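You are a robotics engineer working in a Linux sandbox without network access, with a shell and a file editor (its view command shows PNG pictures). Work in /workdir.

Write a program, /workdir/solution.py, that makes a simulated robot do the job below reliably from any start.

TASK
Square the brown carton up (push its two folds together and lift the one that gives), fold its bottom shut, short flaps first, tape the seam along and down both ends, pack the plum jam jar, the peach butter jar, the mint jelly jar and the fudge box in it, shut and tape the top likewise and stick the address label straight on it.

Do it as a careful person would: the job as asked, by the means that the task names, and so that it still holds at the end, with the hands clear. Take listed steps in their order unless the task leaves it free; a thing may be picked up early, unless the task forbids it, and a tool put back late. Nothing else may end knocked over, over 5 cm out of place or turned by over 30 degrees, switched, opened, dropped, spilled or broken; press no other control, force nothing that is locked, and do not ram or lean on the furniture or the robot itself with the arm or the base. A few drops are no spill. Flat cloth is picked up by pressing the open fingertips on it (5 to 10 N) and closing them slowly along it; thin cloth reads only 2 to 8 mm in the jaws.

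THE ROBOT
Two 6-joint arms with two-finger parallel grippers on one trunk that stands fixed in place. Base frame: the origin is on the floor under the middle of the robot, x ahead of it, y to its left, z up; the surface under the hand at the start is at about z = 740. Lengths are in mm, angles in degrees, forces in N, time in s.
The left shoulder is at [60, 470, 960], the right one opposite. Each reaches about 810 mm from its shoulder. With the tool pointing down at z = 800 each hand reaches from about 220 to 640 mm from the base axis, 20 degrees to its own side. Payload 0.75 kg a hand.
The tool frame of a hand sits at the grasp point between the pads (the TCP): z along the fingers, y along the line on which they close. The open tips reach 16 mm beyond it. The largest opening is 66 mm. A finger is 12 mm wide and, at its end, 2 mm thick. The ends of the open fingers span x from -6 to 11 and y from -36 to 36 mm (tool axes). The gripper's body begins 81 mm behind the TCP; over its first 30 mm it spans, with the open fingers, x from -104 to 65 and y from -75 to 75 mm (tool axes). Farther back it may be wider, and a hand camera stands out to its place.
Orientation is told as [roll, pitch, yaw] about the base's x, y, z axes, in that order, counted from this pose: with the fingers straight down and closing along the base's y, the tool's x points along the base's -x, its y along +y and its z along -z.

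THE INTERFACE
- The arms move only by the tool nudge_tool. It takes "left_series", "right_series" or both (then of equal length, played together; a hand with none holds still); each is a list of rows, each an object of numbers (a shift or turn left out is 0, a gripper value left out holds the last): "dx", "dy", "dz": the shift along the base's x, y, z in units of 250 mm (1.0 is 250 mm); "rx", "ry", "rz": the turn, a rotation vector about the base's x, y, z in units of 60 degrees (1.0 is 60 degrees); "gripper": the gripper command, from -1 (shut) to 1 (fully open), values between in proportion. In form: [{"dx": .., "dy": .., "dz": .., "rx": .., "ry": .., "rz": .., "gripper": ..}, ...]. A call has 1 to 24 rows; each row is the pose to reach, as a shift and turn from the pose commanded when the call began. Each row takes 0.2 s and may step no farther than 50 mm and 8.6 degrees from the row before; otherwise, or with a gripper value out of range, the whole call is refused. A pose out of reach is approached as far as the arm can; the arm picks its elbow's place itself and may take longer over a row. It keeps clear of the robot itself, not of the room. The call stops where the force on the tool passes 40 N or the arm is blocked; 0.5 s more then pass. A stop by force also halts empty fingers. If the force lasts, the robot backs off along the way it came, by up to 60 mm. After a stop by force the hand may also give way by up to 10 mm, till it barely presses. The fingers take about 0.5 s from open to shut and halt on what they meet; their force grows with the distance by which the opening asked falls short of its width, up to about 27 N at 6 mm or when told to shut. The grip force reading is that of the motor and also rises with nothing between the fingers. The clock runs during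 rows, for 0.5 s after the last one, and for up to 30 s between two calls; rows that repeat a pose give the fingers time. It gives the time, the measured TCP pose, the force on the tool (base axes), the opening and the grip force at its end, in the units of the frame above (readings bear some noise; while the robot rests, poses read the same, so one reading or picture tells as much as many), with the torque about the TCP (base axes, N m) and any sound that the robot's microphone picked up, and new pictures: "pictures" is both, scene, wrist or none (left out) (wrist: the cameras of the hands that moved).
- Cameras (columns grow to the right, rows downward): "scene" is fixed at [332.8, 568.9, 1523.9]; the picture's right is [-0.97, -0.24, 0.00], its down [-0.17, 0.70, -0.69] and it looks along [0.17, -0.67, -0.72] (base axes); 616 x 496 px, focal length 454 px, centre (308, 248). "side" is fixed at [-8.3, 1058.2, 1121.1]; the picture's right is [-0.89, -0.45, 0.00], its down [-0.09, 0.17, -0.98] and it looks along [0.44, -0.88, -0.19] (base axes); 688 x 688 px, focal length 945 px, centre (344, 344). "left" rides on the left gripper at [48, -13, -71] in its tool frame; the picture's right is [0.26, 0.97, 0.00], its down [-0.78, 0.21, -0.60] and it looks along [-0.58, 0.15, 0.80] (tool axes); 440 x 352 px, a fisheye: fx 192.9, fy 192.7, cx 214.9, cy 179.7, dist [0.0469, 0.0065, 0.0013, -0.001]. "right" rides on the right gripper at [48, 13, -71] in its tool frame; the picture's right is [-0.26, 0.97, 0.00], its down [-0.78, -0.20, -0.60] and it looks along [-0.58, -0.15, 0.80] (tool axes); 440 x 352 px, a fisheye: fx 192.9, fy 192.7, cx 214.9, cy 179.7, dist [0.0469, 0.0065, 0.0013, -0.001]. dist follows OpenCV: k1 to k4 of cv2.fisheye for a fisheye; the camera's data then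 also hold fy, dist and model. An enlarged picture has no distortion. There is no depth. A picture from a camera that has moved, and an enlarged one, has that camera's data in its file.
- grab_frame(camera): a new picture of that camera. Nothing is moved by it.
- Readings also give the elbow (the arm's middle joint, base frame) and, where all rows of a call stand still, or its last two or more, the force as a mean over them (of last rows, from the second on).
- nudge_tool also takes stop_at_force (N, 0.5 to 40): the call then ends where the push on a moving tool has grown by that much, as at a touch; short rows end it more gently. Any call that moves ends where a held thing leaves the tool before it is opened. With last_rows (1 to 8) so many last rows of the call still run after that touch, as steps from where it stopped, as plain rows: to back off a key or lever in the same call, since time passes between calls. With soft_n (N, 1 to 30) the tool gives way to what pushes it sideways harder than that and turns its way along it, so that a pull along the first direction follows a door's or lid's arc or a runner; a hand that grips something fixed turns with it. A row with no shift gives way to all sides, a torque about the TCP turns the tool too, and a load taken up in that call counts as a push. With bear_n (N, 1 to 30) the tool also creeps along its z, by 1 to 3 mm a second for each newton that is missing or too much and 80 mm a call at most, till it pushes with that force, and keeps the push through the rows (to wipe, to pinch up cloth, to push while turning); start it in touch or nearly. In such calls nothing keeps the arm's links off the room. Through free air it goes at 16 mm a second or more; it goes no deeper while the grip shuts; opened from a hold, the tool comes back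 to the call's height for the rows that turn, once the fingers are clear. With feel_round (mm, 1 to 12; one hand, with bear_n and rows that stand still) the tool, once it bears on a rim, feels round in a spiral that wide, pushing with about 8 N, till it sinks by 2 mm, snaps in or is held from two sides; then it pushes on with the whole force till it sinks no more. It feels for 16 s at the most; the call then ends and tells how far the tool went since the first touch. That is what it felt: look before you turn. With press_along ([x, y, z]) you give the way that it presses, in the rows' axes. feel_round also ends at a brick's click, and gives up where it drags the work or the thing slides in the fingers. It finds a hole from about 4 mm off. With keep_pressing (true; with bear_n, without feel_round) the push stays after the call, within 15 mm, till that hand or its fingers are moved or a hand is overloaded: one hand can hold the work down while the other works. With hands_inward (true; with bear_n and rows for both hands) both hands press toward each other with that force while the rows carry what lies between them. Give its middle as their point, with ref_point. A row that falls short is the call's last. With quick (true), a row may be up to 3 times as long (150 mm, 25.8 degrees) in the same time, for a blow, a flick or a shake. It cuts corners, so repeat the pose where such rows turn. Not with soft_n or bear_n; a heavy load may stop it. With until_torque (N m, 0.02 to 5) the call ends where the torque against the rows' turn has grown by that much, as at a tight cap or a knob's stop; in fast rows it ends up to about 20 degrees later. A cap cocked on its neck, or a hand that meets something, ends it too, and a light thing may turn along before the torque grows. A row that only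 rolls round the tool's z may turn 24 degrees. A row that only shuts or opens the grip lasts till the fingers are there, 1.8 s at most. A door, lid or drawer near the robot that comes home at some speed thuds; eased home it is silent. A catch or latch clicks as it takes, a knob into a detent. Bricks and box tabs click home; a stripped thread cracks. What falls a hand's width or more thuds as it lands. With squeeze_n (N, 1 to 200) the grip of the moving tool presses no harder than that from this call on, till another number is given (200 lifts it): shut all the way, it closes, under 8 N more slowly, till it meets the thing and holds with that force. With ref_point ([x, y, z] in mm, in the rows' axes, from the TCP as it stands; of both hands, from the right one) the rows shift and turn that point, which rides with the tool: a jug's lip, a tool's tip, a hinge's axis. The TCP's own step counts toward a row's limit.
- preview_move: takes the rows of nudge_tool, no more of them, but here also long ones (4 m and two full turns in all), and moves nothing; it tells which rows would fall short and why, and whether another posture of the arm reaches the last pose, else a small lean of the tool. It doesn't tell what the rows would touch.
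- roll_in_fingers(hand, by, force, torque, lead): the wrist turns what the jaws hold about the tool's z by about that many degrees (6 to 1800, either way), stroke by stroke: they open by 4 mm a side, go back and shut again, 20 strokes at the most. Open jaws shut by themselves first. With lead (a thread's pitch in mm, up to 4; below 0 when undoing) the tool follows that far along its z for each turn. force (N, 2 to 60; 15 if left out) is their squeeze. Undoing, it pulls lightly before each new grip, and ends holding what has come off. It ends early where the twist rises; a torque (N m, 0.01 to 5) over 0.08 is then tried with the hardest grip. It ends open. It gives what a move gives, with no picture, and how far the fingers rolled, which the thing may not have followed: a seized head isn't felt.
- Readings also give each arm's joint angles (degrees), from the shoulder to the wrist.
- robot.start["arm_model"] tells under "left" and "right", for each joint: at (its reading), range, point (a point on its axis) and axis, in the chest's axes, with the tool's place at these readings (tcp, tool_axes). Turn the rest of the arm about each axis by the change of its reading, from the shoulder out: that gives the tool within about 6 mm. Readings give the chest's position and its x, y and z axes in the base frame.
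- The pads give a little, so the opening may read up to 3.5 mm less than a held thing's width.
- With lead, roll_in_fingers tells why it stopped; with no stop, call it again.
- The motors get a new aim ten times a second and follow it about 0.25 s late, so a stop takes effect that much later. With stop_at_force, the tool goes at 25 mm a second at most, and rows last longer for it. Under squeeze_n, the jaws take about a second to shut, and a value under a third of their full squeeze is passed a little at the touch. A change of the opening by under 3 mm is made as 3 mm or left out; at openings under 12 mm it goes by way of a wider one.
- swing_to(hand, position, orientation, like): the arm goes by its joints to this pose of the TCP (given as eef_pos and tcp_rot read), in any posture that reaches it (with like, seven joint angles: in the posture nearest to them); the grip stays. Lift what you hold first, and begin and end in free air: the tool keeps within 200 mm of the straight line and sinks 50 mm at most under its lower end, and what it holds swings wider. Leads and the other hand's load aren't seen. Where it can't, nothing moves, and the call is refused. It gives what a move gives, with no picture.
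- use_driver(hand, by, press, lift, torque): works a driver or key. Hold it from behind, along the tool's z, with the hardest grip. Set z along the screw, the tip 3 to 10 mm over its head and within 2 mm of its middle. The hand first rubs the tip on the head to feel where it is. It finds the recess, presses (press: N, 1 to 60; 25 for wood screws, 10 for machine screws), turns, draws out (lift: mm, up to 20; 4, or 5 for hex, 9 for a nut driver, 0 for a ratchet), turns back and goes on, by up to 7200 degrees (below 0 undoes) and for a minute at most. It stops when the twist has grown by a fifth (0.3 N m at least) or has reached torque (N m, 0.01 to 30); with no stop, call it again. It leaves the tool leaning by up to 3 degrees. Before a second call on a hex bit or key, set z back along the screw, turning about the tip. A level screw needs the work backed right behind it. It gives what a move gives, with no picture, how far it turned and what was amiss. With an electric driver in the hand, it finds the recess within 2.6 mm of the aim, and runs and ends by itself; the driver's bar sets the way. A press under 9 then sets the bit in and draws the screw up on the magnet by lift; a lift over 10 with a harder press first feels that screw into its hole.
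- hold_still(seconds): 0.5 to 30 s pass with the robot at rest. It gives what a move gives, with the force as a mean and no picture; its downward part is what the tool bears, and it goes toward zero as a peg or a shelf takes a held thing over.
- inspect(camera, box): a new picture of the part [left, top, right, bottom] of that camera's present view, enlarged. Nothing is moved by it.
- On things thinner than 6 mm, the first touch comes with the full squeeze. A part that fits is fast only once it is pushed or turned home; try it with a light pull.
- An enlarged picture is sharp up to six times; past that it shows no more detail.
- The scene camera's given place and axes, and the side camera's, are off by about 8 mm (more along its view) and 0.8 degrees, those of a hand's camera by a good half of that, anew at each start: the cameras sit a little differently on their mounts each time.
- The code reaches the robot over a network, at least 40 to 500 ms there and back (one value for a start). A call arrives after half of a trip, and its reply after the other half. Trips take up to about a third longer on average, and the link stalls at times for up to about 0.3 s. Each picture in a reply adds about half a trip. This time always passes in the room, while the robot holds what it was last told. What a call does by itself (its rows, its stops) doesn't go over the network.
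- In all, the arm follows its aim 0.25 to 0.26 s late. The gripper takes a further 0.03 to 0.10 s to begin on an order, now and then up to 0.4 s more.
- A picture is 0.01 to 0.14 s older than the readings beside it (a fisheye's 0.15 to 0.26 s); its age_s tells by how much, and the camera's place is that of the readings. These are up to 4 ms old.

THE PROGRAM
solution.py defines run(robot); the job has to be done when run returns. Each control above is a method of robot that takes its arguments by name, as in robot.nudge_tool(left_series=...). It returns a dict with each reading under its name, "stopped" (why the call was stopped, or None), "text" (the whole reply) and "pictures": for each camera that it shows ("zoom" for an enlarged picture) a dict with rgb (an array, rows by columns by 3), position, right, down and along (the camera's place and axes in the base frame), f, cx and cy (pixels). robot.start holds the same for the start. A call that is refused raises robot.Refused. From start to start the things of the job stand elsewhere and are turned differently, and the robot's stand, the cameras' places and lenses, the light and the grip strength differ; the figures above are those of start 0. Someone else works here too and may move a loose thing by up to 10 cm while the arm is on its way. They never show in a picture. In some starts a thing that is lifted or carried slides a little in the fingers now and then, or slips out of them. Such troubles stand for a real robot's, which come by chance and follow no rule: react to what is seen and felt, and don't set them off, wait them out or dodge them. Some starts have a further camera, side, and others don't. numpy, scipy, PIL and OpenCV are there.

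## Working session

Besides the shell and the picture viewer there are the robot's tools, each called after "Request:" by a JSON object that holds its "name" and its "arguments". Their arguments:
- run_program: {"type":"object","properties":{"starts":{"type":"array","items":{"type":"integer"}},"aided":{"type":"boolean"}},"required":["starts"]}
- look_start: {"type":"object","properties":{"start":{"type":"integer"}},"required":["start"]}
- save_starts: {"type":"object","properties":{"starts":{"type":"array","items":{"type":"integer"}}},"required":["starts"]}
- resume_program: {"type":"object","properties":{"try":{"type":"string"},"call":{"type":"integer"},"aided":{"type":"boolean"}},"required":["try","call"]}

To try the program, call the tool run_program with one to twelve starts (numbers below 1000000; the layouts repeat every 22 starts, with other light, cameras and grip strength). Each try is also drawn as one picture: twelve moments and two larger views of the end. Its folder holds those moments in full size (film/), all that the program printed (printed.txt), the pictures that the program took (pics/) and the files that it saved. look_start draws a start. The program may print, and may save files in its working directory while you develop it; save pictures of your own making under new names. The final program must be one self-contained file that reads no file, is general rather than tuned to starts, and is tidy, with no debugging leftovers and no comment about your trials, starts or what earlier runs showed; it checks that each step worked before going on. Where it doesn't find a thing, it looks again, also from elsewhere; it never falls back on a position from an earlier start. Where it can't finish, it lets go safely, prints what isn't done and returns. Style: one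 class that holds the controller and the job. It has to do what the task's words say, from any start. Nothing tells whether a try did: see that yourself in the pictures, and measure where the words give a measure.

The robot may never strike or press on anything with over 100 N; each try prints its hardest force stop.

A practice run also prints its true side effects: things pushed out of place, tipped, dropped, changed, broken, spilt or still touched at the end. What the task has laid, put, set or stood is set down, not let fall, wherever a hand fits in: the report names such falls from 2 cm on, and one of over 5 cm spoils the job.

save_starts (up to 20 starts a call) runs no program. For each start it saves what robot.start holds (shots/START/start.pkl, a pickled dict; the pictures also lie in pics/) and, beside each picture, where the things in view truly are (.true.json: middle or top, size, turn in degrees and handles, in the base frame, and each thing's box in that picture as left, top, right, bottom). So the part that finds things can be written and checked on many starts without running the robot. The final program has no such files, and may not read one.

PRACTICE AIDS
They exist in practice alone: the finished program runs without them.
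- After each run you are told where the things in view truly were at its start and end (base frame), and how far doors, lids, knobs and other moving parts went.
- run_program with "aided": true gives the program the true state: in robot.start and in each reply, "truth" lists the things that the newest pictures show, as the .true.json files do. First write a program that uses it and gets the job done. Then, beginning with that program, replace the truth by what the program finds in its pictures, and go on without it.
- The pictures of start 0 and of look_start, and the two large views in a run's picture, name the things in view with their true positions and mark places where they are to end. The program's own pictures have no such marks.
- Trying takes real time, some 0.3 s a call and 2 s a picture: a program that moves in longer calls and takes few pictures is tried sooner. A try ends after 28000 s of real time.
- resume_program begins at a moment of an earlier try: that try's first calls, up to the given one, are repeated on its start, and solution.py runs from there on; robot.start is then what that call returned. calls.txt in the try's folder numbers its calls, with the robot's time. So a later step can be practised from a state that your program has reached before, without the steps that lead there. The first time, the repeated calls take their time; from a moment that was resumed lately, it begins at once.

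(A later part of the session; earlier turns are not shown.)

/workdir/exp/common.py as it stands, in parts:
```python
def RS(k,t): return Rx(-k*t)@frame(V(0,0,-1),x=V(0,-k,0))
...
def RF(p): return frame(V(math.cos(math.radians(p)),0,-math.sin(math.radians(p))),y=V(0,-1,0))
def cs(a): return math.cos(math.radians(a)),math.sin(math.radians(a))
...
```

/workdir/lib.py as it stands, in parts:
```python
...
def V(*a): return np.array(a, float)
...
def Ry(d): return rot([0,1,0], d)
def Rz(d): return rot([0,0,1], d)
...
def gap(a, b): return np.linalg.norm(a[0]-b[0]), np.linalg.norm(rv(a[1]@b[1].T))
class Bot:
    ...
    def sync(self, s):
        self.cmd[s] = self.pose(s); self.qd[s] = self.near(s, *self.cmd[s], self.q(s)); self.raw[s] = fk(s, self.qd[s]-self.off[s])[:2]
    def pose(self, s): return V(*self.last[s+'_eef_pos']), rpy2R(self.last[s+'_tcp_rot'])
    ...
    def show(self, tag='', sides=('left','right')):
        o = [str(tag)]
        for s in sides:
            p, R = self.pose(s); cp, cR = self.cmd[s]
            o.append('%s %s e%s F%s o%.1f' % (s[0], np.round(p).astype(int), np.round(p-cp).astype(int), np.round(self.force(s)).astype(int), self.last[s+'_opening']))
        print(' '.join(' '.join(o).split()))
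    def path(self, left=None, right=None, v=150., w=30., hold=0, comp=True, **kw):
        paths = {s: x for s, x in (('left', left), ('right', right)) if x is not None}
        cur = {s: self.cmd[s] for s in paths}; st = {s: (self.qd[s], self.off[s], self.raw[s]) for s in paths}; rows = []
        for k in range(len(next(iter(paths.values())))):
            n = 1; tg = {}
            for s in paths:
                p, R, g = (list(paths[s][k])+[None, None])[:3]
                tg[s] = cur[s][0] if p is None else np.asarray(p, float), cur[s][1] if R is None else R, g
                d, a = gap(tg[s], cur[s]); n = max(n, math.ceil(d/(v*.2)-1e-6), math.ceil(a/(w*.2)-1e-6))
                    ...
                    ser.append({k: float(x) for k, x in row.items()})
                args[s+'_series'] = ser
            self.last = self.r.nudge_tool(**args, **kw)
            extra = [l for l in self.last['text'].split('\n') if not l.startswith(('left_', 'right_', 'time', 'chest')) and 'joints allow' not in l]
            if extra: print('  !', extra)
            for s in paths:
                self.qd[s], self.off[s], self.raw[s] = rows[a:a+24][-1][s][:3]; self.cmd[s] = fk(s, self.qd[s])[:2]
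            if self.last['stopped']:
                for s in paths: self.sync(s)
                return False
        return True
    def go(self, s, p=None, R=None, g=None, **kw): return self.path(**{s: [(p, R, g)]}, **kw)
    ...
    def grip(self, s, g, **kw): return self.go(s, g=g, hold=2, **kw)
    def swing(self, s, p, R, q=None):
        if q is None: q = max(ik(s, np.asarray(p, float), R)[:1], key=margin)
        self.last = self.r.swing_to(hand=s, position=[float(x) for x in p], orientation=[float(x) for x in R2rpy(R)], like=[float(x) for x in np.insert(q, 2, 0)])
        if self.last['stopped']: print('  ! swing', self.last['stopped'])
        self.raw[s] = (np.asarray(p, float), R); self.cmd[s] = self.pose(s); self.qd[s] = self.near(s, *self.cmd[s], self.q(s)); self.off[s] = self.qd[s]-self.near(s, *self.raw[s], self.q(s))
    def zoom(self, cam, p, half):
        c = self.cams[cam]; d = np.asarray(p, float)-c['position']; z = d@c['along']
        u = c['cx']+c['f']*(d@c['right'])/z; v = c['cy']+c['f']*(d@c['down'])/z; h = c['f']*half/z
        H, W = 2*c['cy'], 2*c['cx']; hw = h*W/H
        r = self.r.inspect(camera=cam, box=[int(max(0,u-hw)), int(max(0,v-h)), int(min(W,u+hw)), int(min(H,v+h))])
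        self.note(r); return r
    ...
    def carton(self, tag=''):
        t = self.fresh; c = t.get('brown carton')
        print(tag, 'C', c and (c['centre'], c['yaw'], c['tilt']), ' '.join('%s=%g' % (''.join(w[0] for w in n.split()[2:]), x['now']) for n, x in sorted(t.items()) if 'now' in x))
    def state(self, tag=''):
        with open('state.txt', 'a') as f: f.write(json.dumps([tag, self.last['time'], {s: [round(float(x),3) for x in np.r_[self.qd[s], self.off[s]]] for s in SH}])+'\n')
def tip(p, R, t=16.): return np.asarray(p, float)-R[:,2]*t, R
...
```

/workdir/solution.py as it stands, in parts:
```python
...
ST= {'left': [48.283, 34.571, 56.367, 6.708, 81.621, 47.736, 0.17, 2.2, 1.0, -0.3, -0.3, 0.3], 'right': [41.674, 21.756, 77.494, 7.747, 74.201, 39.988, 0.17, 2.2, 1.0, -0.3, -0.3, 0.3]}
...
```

Request:
{"name": "resume_program", "arguments": {"try": "022_start2", "call": 73, "aided": true}}

```text
start 2: the program ran to its end; ended at 116 s after 17 calls; force stops 1, the hardest at 47 N; side effects: parcel front bottom is still touched; picture: runs/024_start2/film.png
truly, at the start (base frame, mm): brown carton middle [465.0, 82.0, 742.0], turned -90.0 degrees; plum jam jar middle [665.0, 209.0, 773.0], turned -21.0 degrees; brown carton inside top [423.0, 82.0, 816.0], turned -90.0 degrees; peach butter jar middle [664.0, 446.0, 773.0], turned -117.0 degrees; mint jelly jar middle [583.0, -393.0, 773.0], turned -55.0 degrees; fudge box middle [712.0, -365.0, 760.0], turned 94.0 degrees; address label middle [415.0, 380.0, 815.0], turned -90.0 degrees; brown carton left bottom flap middle [384.0, 110.0, 748.0], turned to 0.0 degrees (shut 90.0, open 0.0); label feeder middle [441.0, 380.0, 777.0], turned -90.0 degrees; brown carton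 left wall middle [465.0, 110.0, 748.0], turned to 2.0 degrees (shut 90.0, open 0.0); brown carton front bottom flap middle [380.0, 82.0, 742.0], turned to 0.0 degrees (shut 90.0, open 0.0); brown carton left top flap middle [546.0, 110.0, 748.0], turned to 0.0 degrees (shut 90.0, open 0.0); brown carton front top flap middle [550.0, 82.0, 742.0], turned to 0.0 degrees (shut 90.0, open 0.0); brown carton back bottom flap middle [380.0, -62.0, 751.0], turned to 0.0 degrees (shut 90.0, open 0.0); brown carton back wall middle [465.0, -62.0, 751.0], turned to 178.0 degrees (shut 90.0, open 0.0); brown carton right bottom flap middle [384.0, -90.0, 744.0], turned to -0.0 degrees (shut 90.0, open 0.0)
truly, at the end (base frame, mm): brown carton middle [292.0, -60.0, 857.0], turned -86.0 degrees; plum jam jar middle [665.0, 209.0, 773.0], turned -21.0 degrees; brown carton inside top [365.0, -55.0, 902.0], turned -86.0 degrees; peach butter jar middle [664.0, 446.0, 773.0], turned -117.0 degrees; mint jelly jar middle [583.0, -393.0, 773.0], turned -55.0 degrees; fudge box middle [712.0, -365.0, 760.0], turned 94.0 degrees; address label middle [415.0, 380.0, 815.0], turned -90.0 degrees; brown carton back bottom flap middle [437.0, -49.0, 946.0], turned to 1.4 degrees (shut 90.0, open 0.0); brown carton left bottom flap middle [361.0, 11.0, 902.0], turned to 91.8 degrees (shut 90.0, open 0.0); brown carton front bottom flap middle [314.0, -58.0, 934.0], turned to 41.2 degrees (shut 90.0, open 0.0); brown carton back wall middle [440.0, -48.0, 861.0], turned to 89.3 degrees (shut 90.0, open 0.0); brown carton right bottom flap middle [368.0, -119.0, 902.0], turned to 93.3 degrees (shut 90.0, open 0.0); brown carton right wall middle [373.0, -156.0, 859.0], turned to 90.7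 degrees (shut 90.0, open 0.0); brown carton left wall middle [360.0, 48.0, 859.0], turned to 90.7 degrees (shut 90.0, open 0.0); brown carton right top flap middle [374.0, -154.0, 778.0], turned to 1.8 degrees (shut 90.0, open 0.0); brown carton back top flap middle [441.0, -48.0, 776.0], turned to 2.5 degrees (shut 90.0, open 0.0)
truly, parts that move: brown carton left bottom flap turns from 90 (shut) to 0 (open) degrees: 0 at the start, 0 to 92 on the way, 91.8 at the end; brown carton left wall turns from 90 (shut) to 0 (open) degrees: 2 at the start, 2 to 90.7 on the way, 90.7 at the end; brown carton front bottom flap turns from 90 (shut) to 0 (open) degrees: 0 at the start, 0 to 60.8 on the way, 41.2 at the end; brown carton left top flap turns from 90 (shut) to 0 (open) degrees: 0 at the start, 0 to 0 on the way, 0 at the end; brown carton front top flap turns from 90 (shut) to 0 (open) degrees: 0 at the start, 0 to 6.9 on the way, 3.5 at the end; brown carton back bottom flap turns from 90 (shut) to 0 (open) degrees: 0 at the start, 0 to 13.7 on the way, 1.4 at the end; brown carton back wall turns from 90 (shut) to 0 (open) degrees: 178 at the start, 89.3 to 178 on the way, 89.3 at the end; brown carton right bottom flap turns from 90 (shut) to 0 (open) degrees: -0 at the start, -0 to 93.3 on the way, 93.3 at the end
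30 l [469 -10 960] e[ 13 8 -11] F[14 -4 2] o0.0 r [344 -38 983] e[-5 7 12] F[-8 -3 1] o0.0
 C ([319.0, -39.0, 861.0], -80.0, 90) bbf=13.7 btf=-0.2 bw=92.7 fbf=25.4 ftf=2.3 lbf=91.9 lw=87.3 rbf=93.3 rw=87.3
60 l [448 -15 942] e[ 9 5 -7] F[11 -5 2] o0.0 r [365 -39 963] e[ 0 6 14] F[-5 -3 3] o0.0
 C ([287.0, -51.0, 861.0], -76.0, 90) bbf=6 btf=-0.6 bw=92.7 fbf=46.9 ftf=3.5 lbf=91.9 lw=87.3 rbf=93.3 rw=87.3
90 l [431 -23 917] e[ 1 -3 -3] F[ 4 -2 7] o0.0 r [376 -42 928] e[3 2 8] F[0 1 2] o0.0
 C ([268.0, -60.0, 859.0], -75.0, 88) bbf=1.9 btf=-0.8 bw=92.7 fbf=26.4 lbf=91.9 lw=87.3 rbf=93.3 rtf=-0 rw=87.3
rel l [453 99 992] e[ -1 -2 -11] F[ 6 -4 1] o0.0 r [ 352 -163 1014] e[ 2 3 11] F[4 3 0] o0.0
 C ([267.0, -59.0, 858.0], -75.0, 88) bbf=1.3 btf=-0.8 bw=92.7 fbf=26.4 lbf=91.9 lw=87.3 rbf=93.3 rtf=-0 rw=87.3
over l [ 388 -31 1038] e[0 0 0] F[-2 9 -2] o0.0 r [ 382 -290 946] e[0 0 0] F[-2 -1 1] o0.0
 C ([266.0, -62.0, 856.0], -75.0, 88) bbf=1.4 bw=92.7 fbf=26.4 lbf=91.9 lw=87.3 rbf=93.3 rtf=0.1 rw=87.3
touch l [422 -33 989] e[-2 -2 17] F[-3 1 13] o0.0 r [ 383 -290 945] e[1 0 0] F[-2 0 0] o0.0
 C ([290.0, -57.0, 857.0], -86.0, 88) bbf=0.6 btf=1.9 bw=90.2 fbf=45.6 lbf=91.9 lw=89.8 rbf=93.3 rtf=0.2 rw=89.8
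  ! ['stops so far: 1, the hardest at 47 N', 'stopped in row 6 (left hand): the force on the tool passed its limit at 47 N (the readings are from after the stop); the commanded pose is now the measured one']
hold l [416 -35 989] e[0 0 0] F[-3 2 5] o0.0 r [ 383 -290 945] e[1 0 0] F[ 0 0 -1] o0.0
 C ([292.0, -60.0, 857.0], -86.0, 88) bbf=2.6 btf=2.5 bw=89.3 fbf=41.3 lbf=91.8 lw=90.7 rbf=93.3 rtf=1.8 rw=90.7
```

```bash
cd /workdir && ./pv 24 4 350 1 8
```

```text
(no output)
```

View /workdir/view/a.jpg

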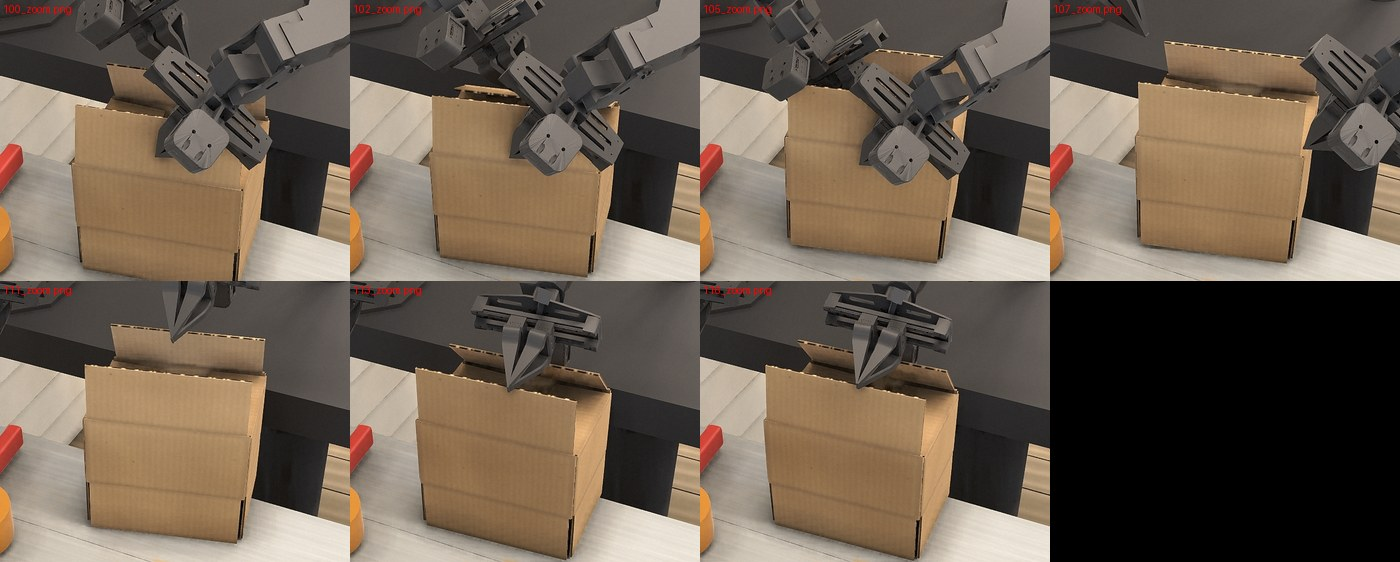

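```bash
cd /workdir
python3 - <<'E'
s=open('/workdir/lib.py').read()
s=s.replace("def path(self, left=None, right=None, v=150., w=30., hold=0, comp=True, **kw):","def path(self, left=None, right=None, v=150., w=30., hold=0, comp=True, free=False, **kw):")
s=s.replace("""                for s in paths: self.sync(s)
                return False
        return True""","""                for s in paths: self.off[s] = V(0,.1,0,0,0,0); self.sync(s)
                return False
        if free:
            for s in paths:
                if gap(self.pose(s), self.cmd[s])[0] > 4: self.sync(s)
        return True""")
open('/workdir/lib.py','w').write(s)
E
cat > exp/e10.py <<'E'
def run(robot):
    b=Bot(robot,ST)
    C=V(402,-32,910); Y=Rz(3)
    def look(t): b.show(t); b.zoom('scene',C,170); b.carton()
    def far(a,out=0,lift=0): 
        return tip(C+Y@(V(74.5,0,0)+Ry(-a)@V(lift,-72-out,45)),Y@Ry(-a)@RS(-1,60))
    def near(x,h,p=25): return tip(C+Y@V(x,-10,h),Y@RF(p))
    def narc(a,r=58,out=0): c,n=cs(a); return near(-74.5+r*n-(2+out)*c,r*c+(2+out)*n+3)
    b.path(**{s:[(b.cmd[s][0]+V(-20,k*70,70),None,66*(k<0))] for s,k in K},free=True)
    b.swing('left',*near(-110,110)); b.swing('right',*far(0,70))
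    b.path(left=[narc(0,58,15)],right=[far(0)],v=60); b.grip('right',0); look('pinch')
    b.path(left=[narc(a) for a in (0,15,30)],right=[far(0),far(5),far(15)],v=50); look(30)
    b.path(left=[narc(a) for a in (45,55,65)],right=[far(30),far(50),far(68)],v=50); look(65)
    b.path(left=[near(-10,35),near(20,37),near(20,27)],v=50); look('both')
    b.go('right',*far(68,0,3),14,hold=2); b.go('right',*far(68,50,3),v=50); look('let go')
    b.go('left',*near(17,0),v=40); look('hold')
    b.state('hold')
E
./mk exp/e10.py 2 22 short
```

```text
resume /workdir/runs/022_start2 73
```

Request:
{"name": "resume_program", "arguments": {"try": "022_start2", "call": 73, "aided": true}}

```text
start 2: the program ran to its end; ended at 113 s after 17 calls; force stops 0; side effects: parcel back bottom is still touched; parcel front bottom is still touched; picture: runs/025_start2/film.png
truly, at the start (base frame, mm): brown carton middle [465.0, 82.0, 742.0], turned -90.0 degrees; plum jam jar middle [665.0, 209.0, 773.0], turned -21.0 degrees; brown carton inside top [423.0, 82.0, 816.0], turned -90.0 degrees; peach butter jar middle [664.0, 446.0, 773.0], turned -117.0 degrees; mint jelly jar middle [583.0, -393.0, 773.0], turned -55.0 degrees; fudge box middle [712.0, -365.0, 760.0], turned 94.0 degrees; address label middle [415.0, 380.0, 815.0], turned -90.0 degrees; brown carton left bottom flap middle [384.0, 110.0, 748.0], turned to 0.0 degrees (shut 90.0, open 0.0); label feeder middle [441.0, 380.0, 777.0], turned -90.0 degrees; brown carton left wall middle [465.0, 110.0, 748.0], turned to 2.0 degrees (shut 90.0, open 0.0); brown carton front bottom flap middle [380.0, 82.0, 742.0], turned to 0.0 degrees (shut 90.0, open 0.0); brown carton left top flap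 middle [546.0, 110.0, 748.0], turned to 0.0 degrees (shut 90.0, open 0.0); brown carton front top flap middle [550.0, 82.0, 742.0], turned to 0.0 degrees (shut 90.0, open 0.0); brown carton back bottom flap middle [380.0, -62.0, 751.0], turned to 0.0 degrees (shut 90.0, open 0.0); brown carton back wall middle [465.0, -62.0, 751.0], turned to 178.0 degrees (shut 90.0, open 0.0); brown carton right bottom flap middle [384.0, -90.0, 744.0], turned to -0.0 degrees (shut 90.0, open 0.0)
truly, at the end (base frame, mm): brown carton middle [319.0, -33.0, 861.0], turned -88.0 degrees; plum jam jar middle [665.0, 209.0, 773.0], turned -21.0 degrees; brown carton inside top [393.0, -31.0, 904.0], turned -88.0 degrees; peach butter jar middle [664.0, 446.0, 773.0], turned -117.0 degrees; mint jelly jar middle [583.0, -393.0, 773.0], turned -55.0 degrees; fudge box middle [712.0, -365.0, 760.0], turned 94.0 degrees; address label middle [415.0, 380.0, 815.0], turned -90.0 degrees; brown carton back bottom flap middle [431.0, -34.0, 917.0], turned to 78.4 degrees (shut 90.0, open 0.0); brown carton front bottom flap middle [355.0, -32.0, 917.0], turned to 78.3 degrees (shut 90.0, open 0.0); brown carton right bottom flap middle [396.0, -98.0, 904.0], turned to 93.3 degrees (shut 90.0, open 0.0); brown carton right wall middle [396.0, -135.0, 861.0], turned to 88.5 degrees (shut 90.0, open 0.0); brown carton left bottom flap middle [390.0, 32.0, 905.0], turned to 91.9 degrees (shut 90.0, open 0.0); brown carton back wall middle [467.0, -32.0, 861.0], turned to 91.5 degrees (shut 90.0, open 0.0); brown carton left wall middle [390.0, 69.0, 861.0], turned to 88.5 degrees (shut 90.0, open 0.0); brown carton right top flap middle [396.0, -135.0, 780.0], turned to -0.0 degrees (shut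 90.0, open 0.0); brown carton back top flap middle [466.0, -32.0, 776.0], turned to 1.4 degrees (shut 90.0, open 0.0)
truly, parts that move: brown carton left bottom flap turns from 90 (shut) to 0 (open) degrees: 0 at the start, 0 to 92 on the way, 91.9 at the end; brown carton left wall turns from 90 (shut) to 0 (open) degrees: 2 at the start, 2 to 88.5 on the way, 88.5 at the end; brown carton front bottom flap turns from 90 (shut) to 0 (open) degrees: 0 at the start, 0 to 78.3 on the way, 78.3 at the end; brown carton left top flap turns from 90 (shut) to 0 (open) degrees: 0 at the start, 0 to 0 on the way, 0 at the end; brown carton front top flap turns from 90 (shut) to 0 (open) degrees: 0 at the start, 0 to 0.9 on the way, 0.9 at the end; brown carton back bottom flap turns from 90 (shut) to 0 (open) degrees: 0 at the start, 0 to 78.4 on the way, 78.4 at the end; brown carton back wall turns from 90 (shut) to 0 (open) degrees: 178 at the start, 91.5 to 178 on the way, 91.5 at the end; brown carton right bottom flap turns from 90 (shut) to 0 (open) degrees: -0 at the start, -0 to 93.7 on the way, 93.3 at the end
pinch l [296 -48 975] e[-1 -1 -3] F[ 0 -2 1] o0.0 r [ 483 -112 963] e[2 2 0] F[-4 -1 1] o2.4
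 C ([324.0, -35.0, 861.0], -86.0, 90) bbf=2 btf=0.2 bw=92.7 fbf=0.4 lbf=92 lw=87.3 rbf=93.3 rtf=-0 rw=87.3
30 l [332 -51 972] e[-9 -6 1] F[-6 8 4] o0.0 r [ 474 -120 961] e[ 7 -5 0] F[10 1 -2] o2.4
 C ([330.0, -34.0, 861.0], -89.0, 90) bbf=16.1 btf=0.2 bw=92.6 fbf=24.7 lbf=91.9 lw=87.4 rbf=93.3 rtf=-0 rw=87.4
65 l [357 -50 947] e[-9 -6 1] F[-6 0 4] o0.0 r [ 442 -123 933] e[10 -7 3] F[ 7 -1 3] o2.4
 C ([322.0, -35.0, 861.0], -88.0, 90) bbf=68.2 btf=0.2 bw=92.2 fbf=64 lbf=91.9 lw=87.8 rbf=93.3 rtf=-0 rw=87.8
both l [406 -44 947] e[-2 -2 3] F[-3 0 4] o0.0 r [ 438 -120 932] e[ 6 -4 2] F[4 0 4] o2.4
 C ([317.0, -33.0, 861.0], -88.0, 90) bbf=68.4 btf=0.2 bw=91.6 fbf=65.1 lbf=91.9 lw=88.4 rbf=93.3 rtf=-0 rw=88.4
let go l [408 -43 947] e[ 0 -2 3] F[-2 1 6] o0.0 r [ 436 -166 934] e[0 0 2] F[ 4 2 -2] o13.6
 C ([318.0, -33.0, 861.0], -88.0, 90) bbf=65.4 btf=0.8 bw=91.6 fbf=64.7 lbf=91.9 lw=88.4 rbf=93.3 rtf=-0 rw=88.4
hold l [408 -44 931] e[ 3 -2 14] F[ 1 -2 9] o0.0 r [ 436 -166 935] e[0 0 2] F[ 4 3 -2] o13.6
 C ([319.0, -33.0, 861.0], -88.0, 90) bbf=78.4 btf=1.4 bw=91.5 fbf=78.2 lbf=91.9 lw=88.5 rbf=93.3 rtf=-0 rw=88.5
```

```bash
cd /workdir && ./pv 25 3 380 1 8
```

```text
(no output)
```

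View /workdir/view/a.jpg

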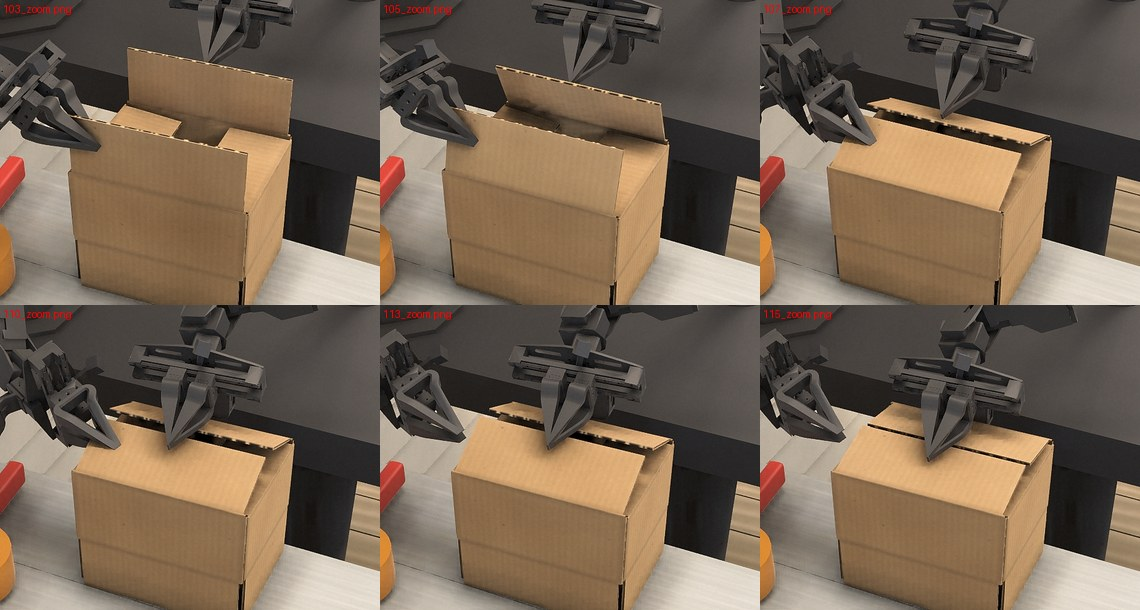

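```bash
cd /workdir; ls; cat lib.py
```

```text
exp
lib.py
mk
pics
pv
runs
shots
solution.py
start0
tools
view
import math, json
import numpy as np
from scipy.spatial.transform import Rotation as Rot
np.set_printoptions(precision=1, suppress=True, linewidth=160)
R0 = np.diag([-1., 1., -1.])
SH = {'left': np.array([60., 470., 960.]), 'right': np.array([60., -470., 960.])}
def V(*a): return np.array(a, float)
def unit(v): v = np.asarray(v, float); return v/np.linalg.norm(v)
def rot(ax, deg): return Rot.from_rotvec(unit(ax)*math.radians(deg)).as_matrix()
def Rx(d): return rot([1,0,0], d)
def Ry(d): return rot([0,1,0], d)
def Rz(d): return rot([0,0,1], d)
def rpy2R(r): return Rot.from_euler('xyz', r, degrees=True).as_matrix() @ R0
def R2rpy(R): return Rot.from_matrix(R @ R0).as_euler('xyz', degrees=True)
def rv(R): return np.degrees(Rot.from_matrix(R).as_rotvec())
def frame(z, y=None, x=None):
    z = unit(z)
    if y is not None:
        y = np.asarray(y, float); y = unit(y - z*(y@z)); return np.c_[np.cross(y, z), y, z]
    x = np.asarray(x, float); x = unit(x - z*(x@z)); return np.c_[x, np.cross(z, x), z]
LIM = np.array([[-175,175],[-104,70],[2,178],[-175,175],[-105,126],[-175,175]], float)
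def fk(side, q):
    s = -1 if side == 'left' else 1
    A = Rz(s*q[0]); e1 = math.radians(78.79-q[1]); e2 = 90-q[1]-q[2]
    el = SH[side] + A @ V(math.cos(e1), 0, math.sin(e1))*305.9
    F = A @ Ry(-e2); w = el + F[:, 0]*300
    T = F @ Rx(s*q[3]) @ Ry(q[4]) @ Rx(s*q[5])
    R = np.c_[-T[:, 2], T[:, 1], T[:, 0]]
    return w + R[:, 2]*199.7, R, el, w
def ik(side, p, R):
    s = -1 if side == 'left' else 1
    w = p - R[:, 2]*199.7 - SH[side]
    az = math.degrees(math.atan2(w[1], w[0])); r = math.hypot(w[0], w[1]); d = math.hypot(r, w[2])
    if d > 605.5: return []
    a = math.degrees(math.acos((305.9**2+d*d-300**2)/(2*305.9*d))); b = math.degrees(math.acos((300**2+d*d-305.9**2)/(2*300*d)))
    e = math.degrees(math.atan2(w[2], r)); q1 = 78.79-(e+a); q2 = 90-q1-(e-b)
    F = Rz(az) @ Ry(-(e-b)); M = F.T @ np.c_[R[:, 2], R[:, 1], -R[:, 0]]
    q4 = math.degrees(math.acos(np.clip(M[0,0],-1,1)))
    q3 = math.degrees(math.atan2(M[1,0], -M[2,0])); q5 = math.degrees(math.atan2(M[0,1], M[0,2]))
    wr = lambda a: (a+180) % 360-180
    return [V(s*az,q1,q2,s*q3,q4,s*q5), V(s*az,q1,q2,s*wr(q3+180),-q4,s*wr(q5+180))]
def margin(q): return min((q-LIM[:,0]).min(), (LIM[:,1]-q).min())
LO = V(-.17,.15,.05,-.3,-.3,-.3); HI = V(.17,2.2,1.0,.25,.3,.3)
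def mix(a, b, t):
    return a[0]+(b[0]-a[0])*t, Rot.from_rotvec(np.radians(rv(b[1]@a[1].T))*t).as_matrix()@a[1]
def gap(a, b): return np.linalg.norm(a[0]-b[0]), np.linalg.norm(rv(a[1]@b[1].T))
class Bot:
    def __init__(self, robot, st=None):
        self.r = robot; self.last = robot.start; self.truth = {}; self.fresh = {}
        if 'left_eef_pos' not in self.last: self.last = robot.hold_still(seconds=0.5)
        self.cmd = {}; self.qd = {}; self.off = {}; self.raw = {}
        for s in SH:
            self.off[s] = (LO+HI)/2; self.sync(s)
            if st:
                self.qd[s] = V(*st[s][:6]); self.off[s] = V(*st[s][6:]); self.cmd[s] = fk(s, self.qd[s])[:2]; self.raw[s] = fk(s, self.qd[s]-self.off[s])[:2]
    def near(self, s, p, R, q):
        sol = ik(s, p, R)
        if not sol: raise RuntimeError('unreachable %s %s %s' % (s, p, R[:,2]))
        return min(sol, key=lambda x: np.abs(x-q).sum())
    def sync(self, s):
        self.cmd[s] = self.pose(s); self.qd[s] = self.near(s, *self.cmd[s], self.q(s)); self.raw[s] = fk(s, self.qd[s]-self.off[s])[:2]
    def pose(self, s): return V(*self.last[s+'_eef_pos']), rpy2R(self.last[s+'_tcp_rot'])
    def q(self, s): return np.delete(V(*self.last[s+'_joint angles']), 2)
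    def force(self, s): return V(*self.last[s+'_contact_force'])
    def show(self, tag='', sides=('left','right')):
        o = [str(tag)]
        for s in sides:
            p, R = self.pose(s); cp, cR = self.cmd[s]
            o.append('%s %s e%s F%s o%.1f' % (s[0], np.round(p).astype(int), np.round(p-cp).astype(int), np.round(self.force(s)).astype(int), self.last[s+'_opening']))
        print(' '.join(' '.join(o).split()))
    def path(self, left=None, right=None, v=150., w=30., hold=0, comp=True, free=False, **kw):
        paths = {s: x for s, x in (('left', left), ('right', right)) if x is not None}
        cur = {s: self.cmd[s] for s in paths}; st = {s: (self.qd[s], self.off[s], self.raw[s]) for s in paths}; rows = []
        for k in range(len(next(iter(paths.values())))):
            n = 1; tg = {}
            for s in paths:
                p, R, g = (list(paths[s][k])+[None, None])[:3]
                tg[s] = cur[s][0] if p is None else np.asarray(p, float), cur[s][1] if R is None else R, g
                d, a = gap(tg[s], cur[s]); n = max(n, math.ceil(d/(v*.2)-1e-6), math.ceil(a/(w*.2)-1e-6))
            for i in range(1, n+1):
                new = {}; m = 1
                for s in paths:
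                    q = self.near(s, *mix(cur[s], tg[s], i/n), st[s][0]); dq = q-st[s][0]
                    if margin(q) < 0: print('  ! limit', s, q)
                    off = np.clip(st[s][1]-dq*15, LO, HI) if comp else st[s][1]
                    new[s] = q, off, fk(s, q-off)[:2]
                    d, a = gap(new[s][2], st[s][2]); m = max(m, math.ceil(d/49), math.ceil(a/8.4))
                for j in range(1, m+1):
                    rows.append({s: (new[s][0], new[s][1], mix(st[s][2], new[s][2], j/m), tg[s][2]) for s in paths})
                st = new
            cur = {s: tg[s][:2] for s in paths}
        rows += [rows[-1]]*hold
        for a in range(0, len(rows), 24):
            args = {}
            for s in paths:
                p0, Rc = self.raw[s]; ser = []
                for r in rows[a:a+24]:
                    (p, R), g = r[s][2:]
                    d = (p-p0)/250; r = rv(R@Rc.T)/60
                    row = dict(dx=d[0], dy=d[1], dz=d[2], rx=r[0], ry=r[1], rz=r[2])
                    if g is not None: row['gripper'] = np.clip(g/33-1, -1, 1)
                    ser.append({k: float(x) for k, x in row.items()})
                args[s+'_series'] = ser
            self.last = self.r.nudge_tool(**args, **kw)
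            extra = [l for l in self.last['text'].split('\n') if not l.startswith(('left_', 'right_', 'time', 'chest')) and 'joints allow' not in l]
            if extra: print('  !', extra)
            for s in paths:
                self.qd[s], self.off[s], self.raw[s] = rows[a:a+24][-1][s][:3]; self.cmd[s] = fk(s, self.qd[s])[:2]
            if self.last['stopped']:
                for s in paths: self.off[s] = V(0,.1,0,0,0,0); self.sync(s)
                return False
        if free:
            for s in paths:
                if gap(self.pose(s), self.cmd[s])[0] > 4: self.sync(s)
        return True
    def go(self, s, p=None, R=None, g=None, **kw): return self.path(**{s: [(p, R, g)]}, **kw)
    def by(self, s, d, **kw): return self.go(s, self.cmd[s][0]+np.asarray(d, float), **kw)
    def grip(self, s, g, **kw): return self.go(s, g=g, hold=2, **kw)
    def swing(self, s, p, R, q=None):
        if q is None: q = max(ik(s, np.asarray(p, float), R)[:1], key=margin)
        self.last = self.r.swing_to(hand=s, position=[float(x) for x in p], orientation=[float(x) for x in R2rpy(R)], like=[float(x) for x in np.insert(q, 2, 0)])
        if self.last['stopped']: print('  ! swing', self.last['stopped'])
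        self.raw[s] = (np.asarray(p, float), R); self.cmd[s] = self.pose(s); self.qd[s] = self.near(s, *self.cmd[s], self.q(s)); self.off[s] = self.qd[s]-self.near(s, *self.raw[s], self.q(s))
    def zoom(self, cam, p, half):
        c = self.cams[cam]; d = np.asarray(p, float)-c['position']; z = d@c['along']
        u = c['cx']+c['f']*(d@c['right'])/z; v = c['cy']+c['f']*(d@c['down'])/z; h = c['f']*half/z
        H, W = 2*c['cy'], 2*c['cx']; hw = h*W/H
        r = self.r.inspect(camera=cam, box=[int(max(0,u-hw)), int(max(0,v-h)), int(min(W,u+hw)), int(min(H,v+h))])
        self.note(r); return r
    def snap(self, cam):
        r = self.r.grab_frame(camera=cam); self.note(r); return r
    def note(self, r):
        t = r.get('truth') or []
        if isinstance(t, dict): t = t['things']
        self.fresh = {x['name']: x for x in t}; self.truth.update(self.fresh)
    def carton(self, tag=''):
        t = self.fresh; c = t.get('brown carton')
        print(tag, 'C', c and (c['centre'], c['yaw'], c['tilt']), ' '.join('%s=%g' % (''.join(w[0] for w in n.split()[2:]), x['now']) for n, x in sorted(t.items()) if 'now' in x))
    def state(self, tag=''):
        with open('state.txt', 'a') as f: f.write(json.dumps([tag, self.last['time'], {s: [round(float(x),3) for x in np.r_[self.qd[s], self.off[s]]] for s in SH}])+'\n')
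def tip(p, R, t=16.): return np.asarray(p, float)-R[:,2]*t, R
CAMP = {'left': V(48,-13,-71), 'right': V(48,13,-71)}
def aim(s, eye, at, y):
    """tool pose that puts the camera at eye, with `at` seen 25 deg off the tool z toward the image top"""
    R = frame(np.asarray(at, float)-eye, y=y) @ Ry(8)
    return np.asarray(eye, float)-R@CAMP[s], R
ROLLER = V(228,-35,0)
def gunR(al, az=0):
    a = math.radians(al); u = V(math.cos(a),0,-math.sin(a)); v = V(math.sin(a),0,math.cos(a))
    return Rz(az)@np.c_[u, v, np.cross(u, v)]
def gunpose(roller, al, az=0, grasp=V(42,0,0), Rg=R0):
    G = gunR(al, az); return np.asarray(roller, float)+G@(grasp-ROLLER), G@Rg
```

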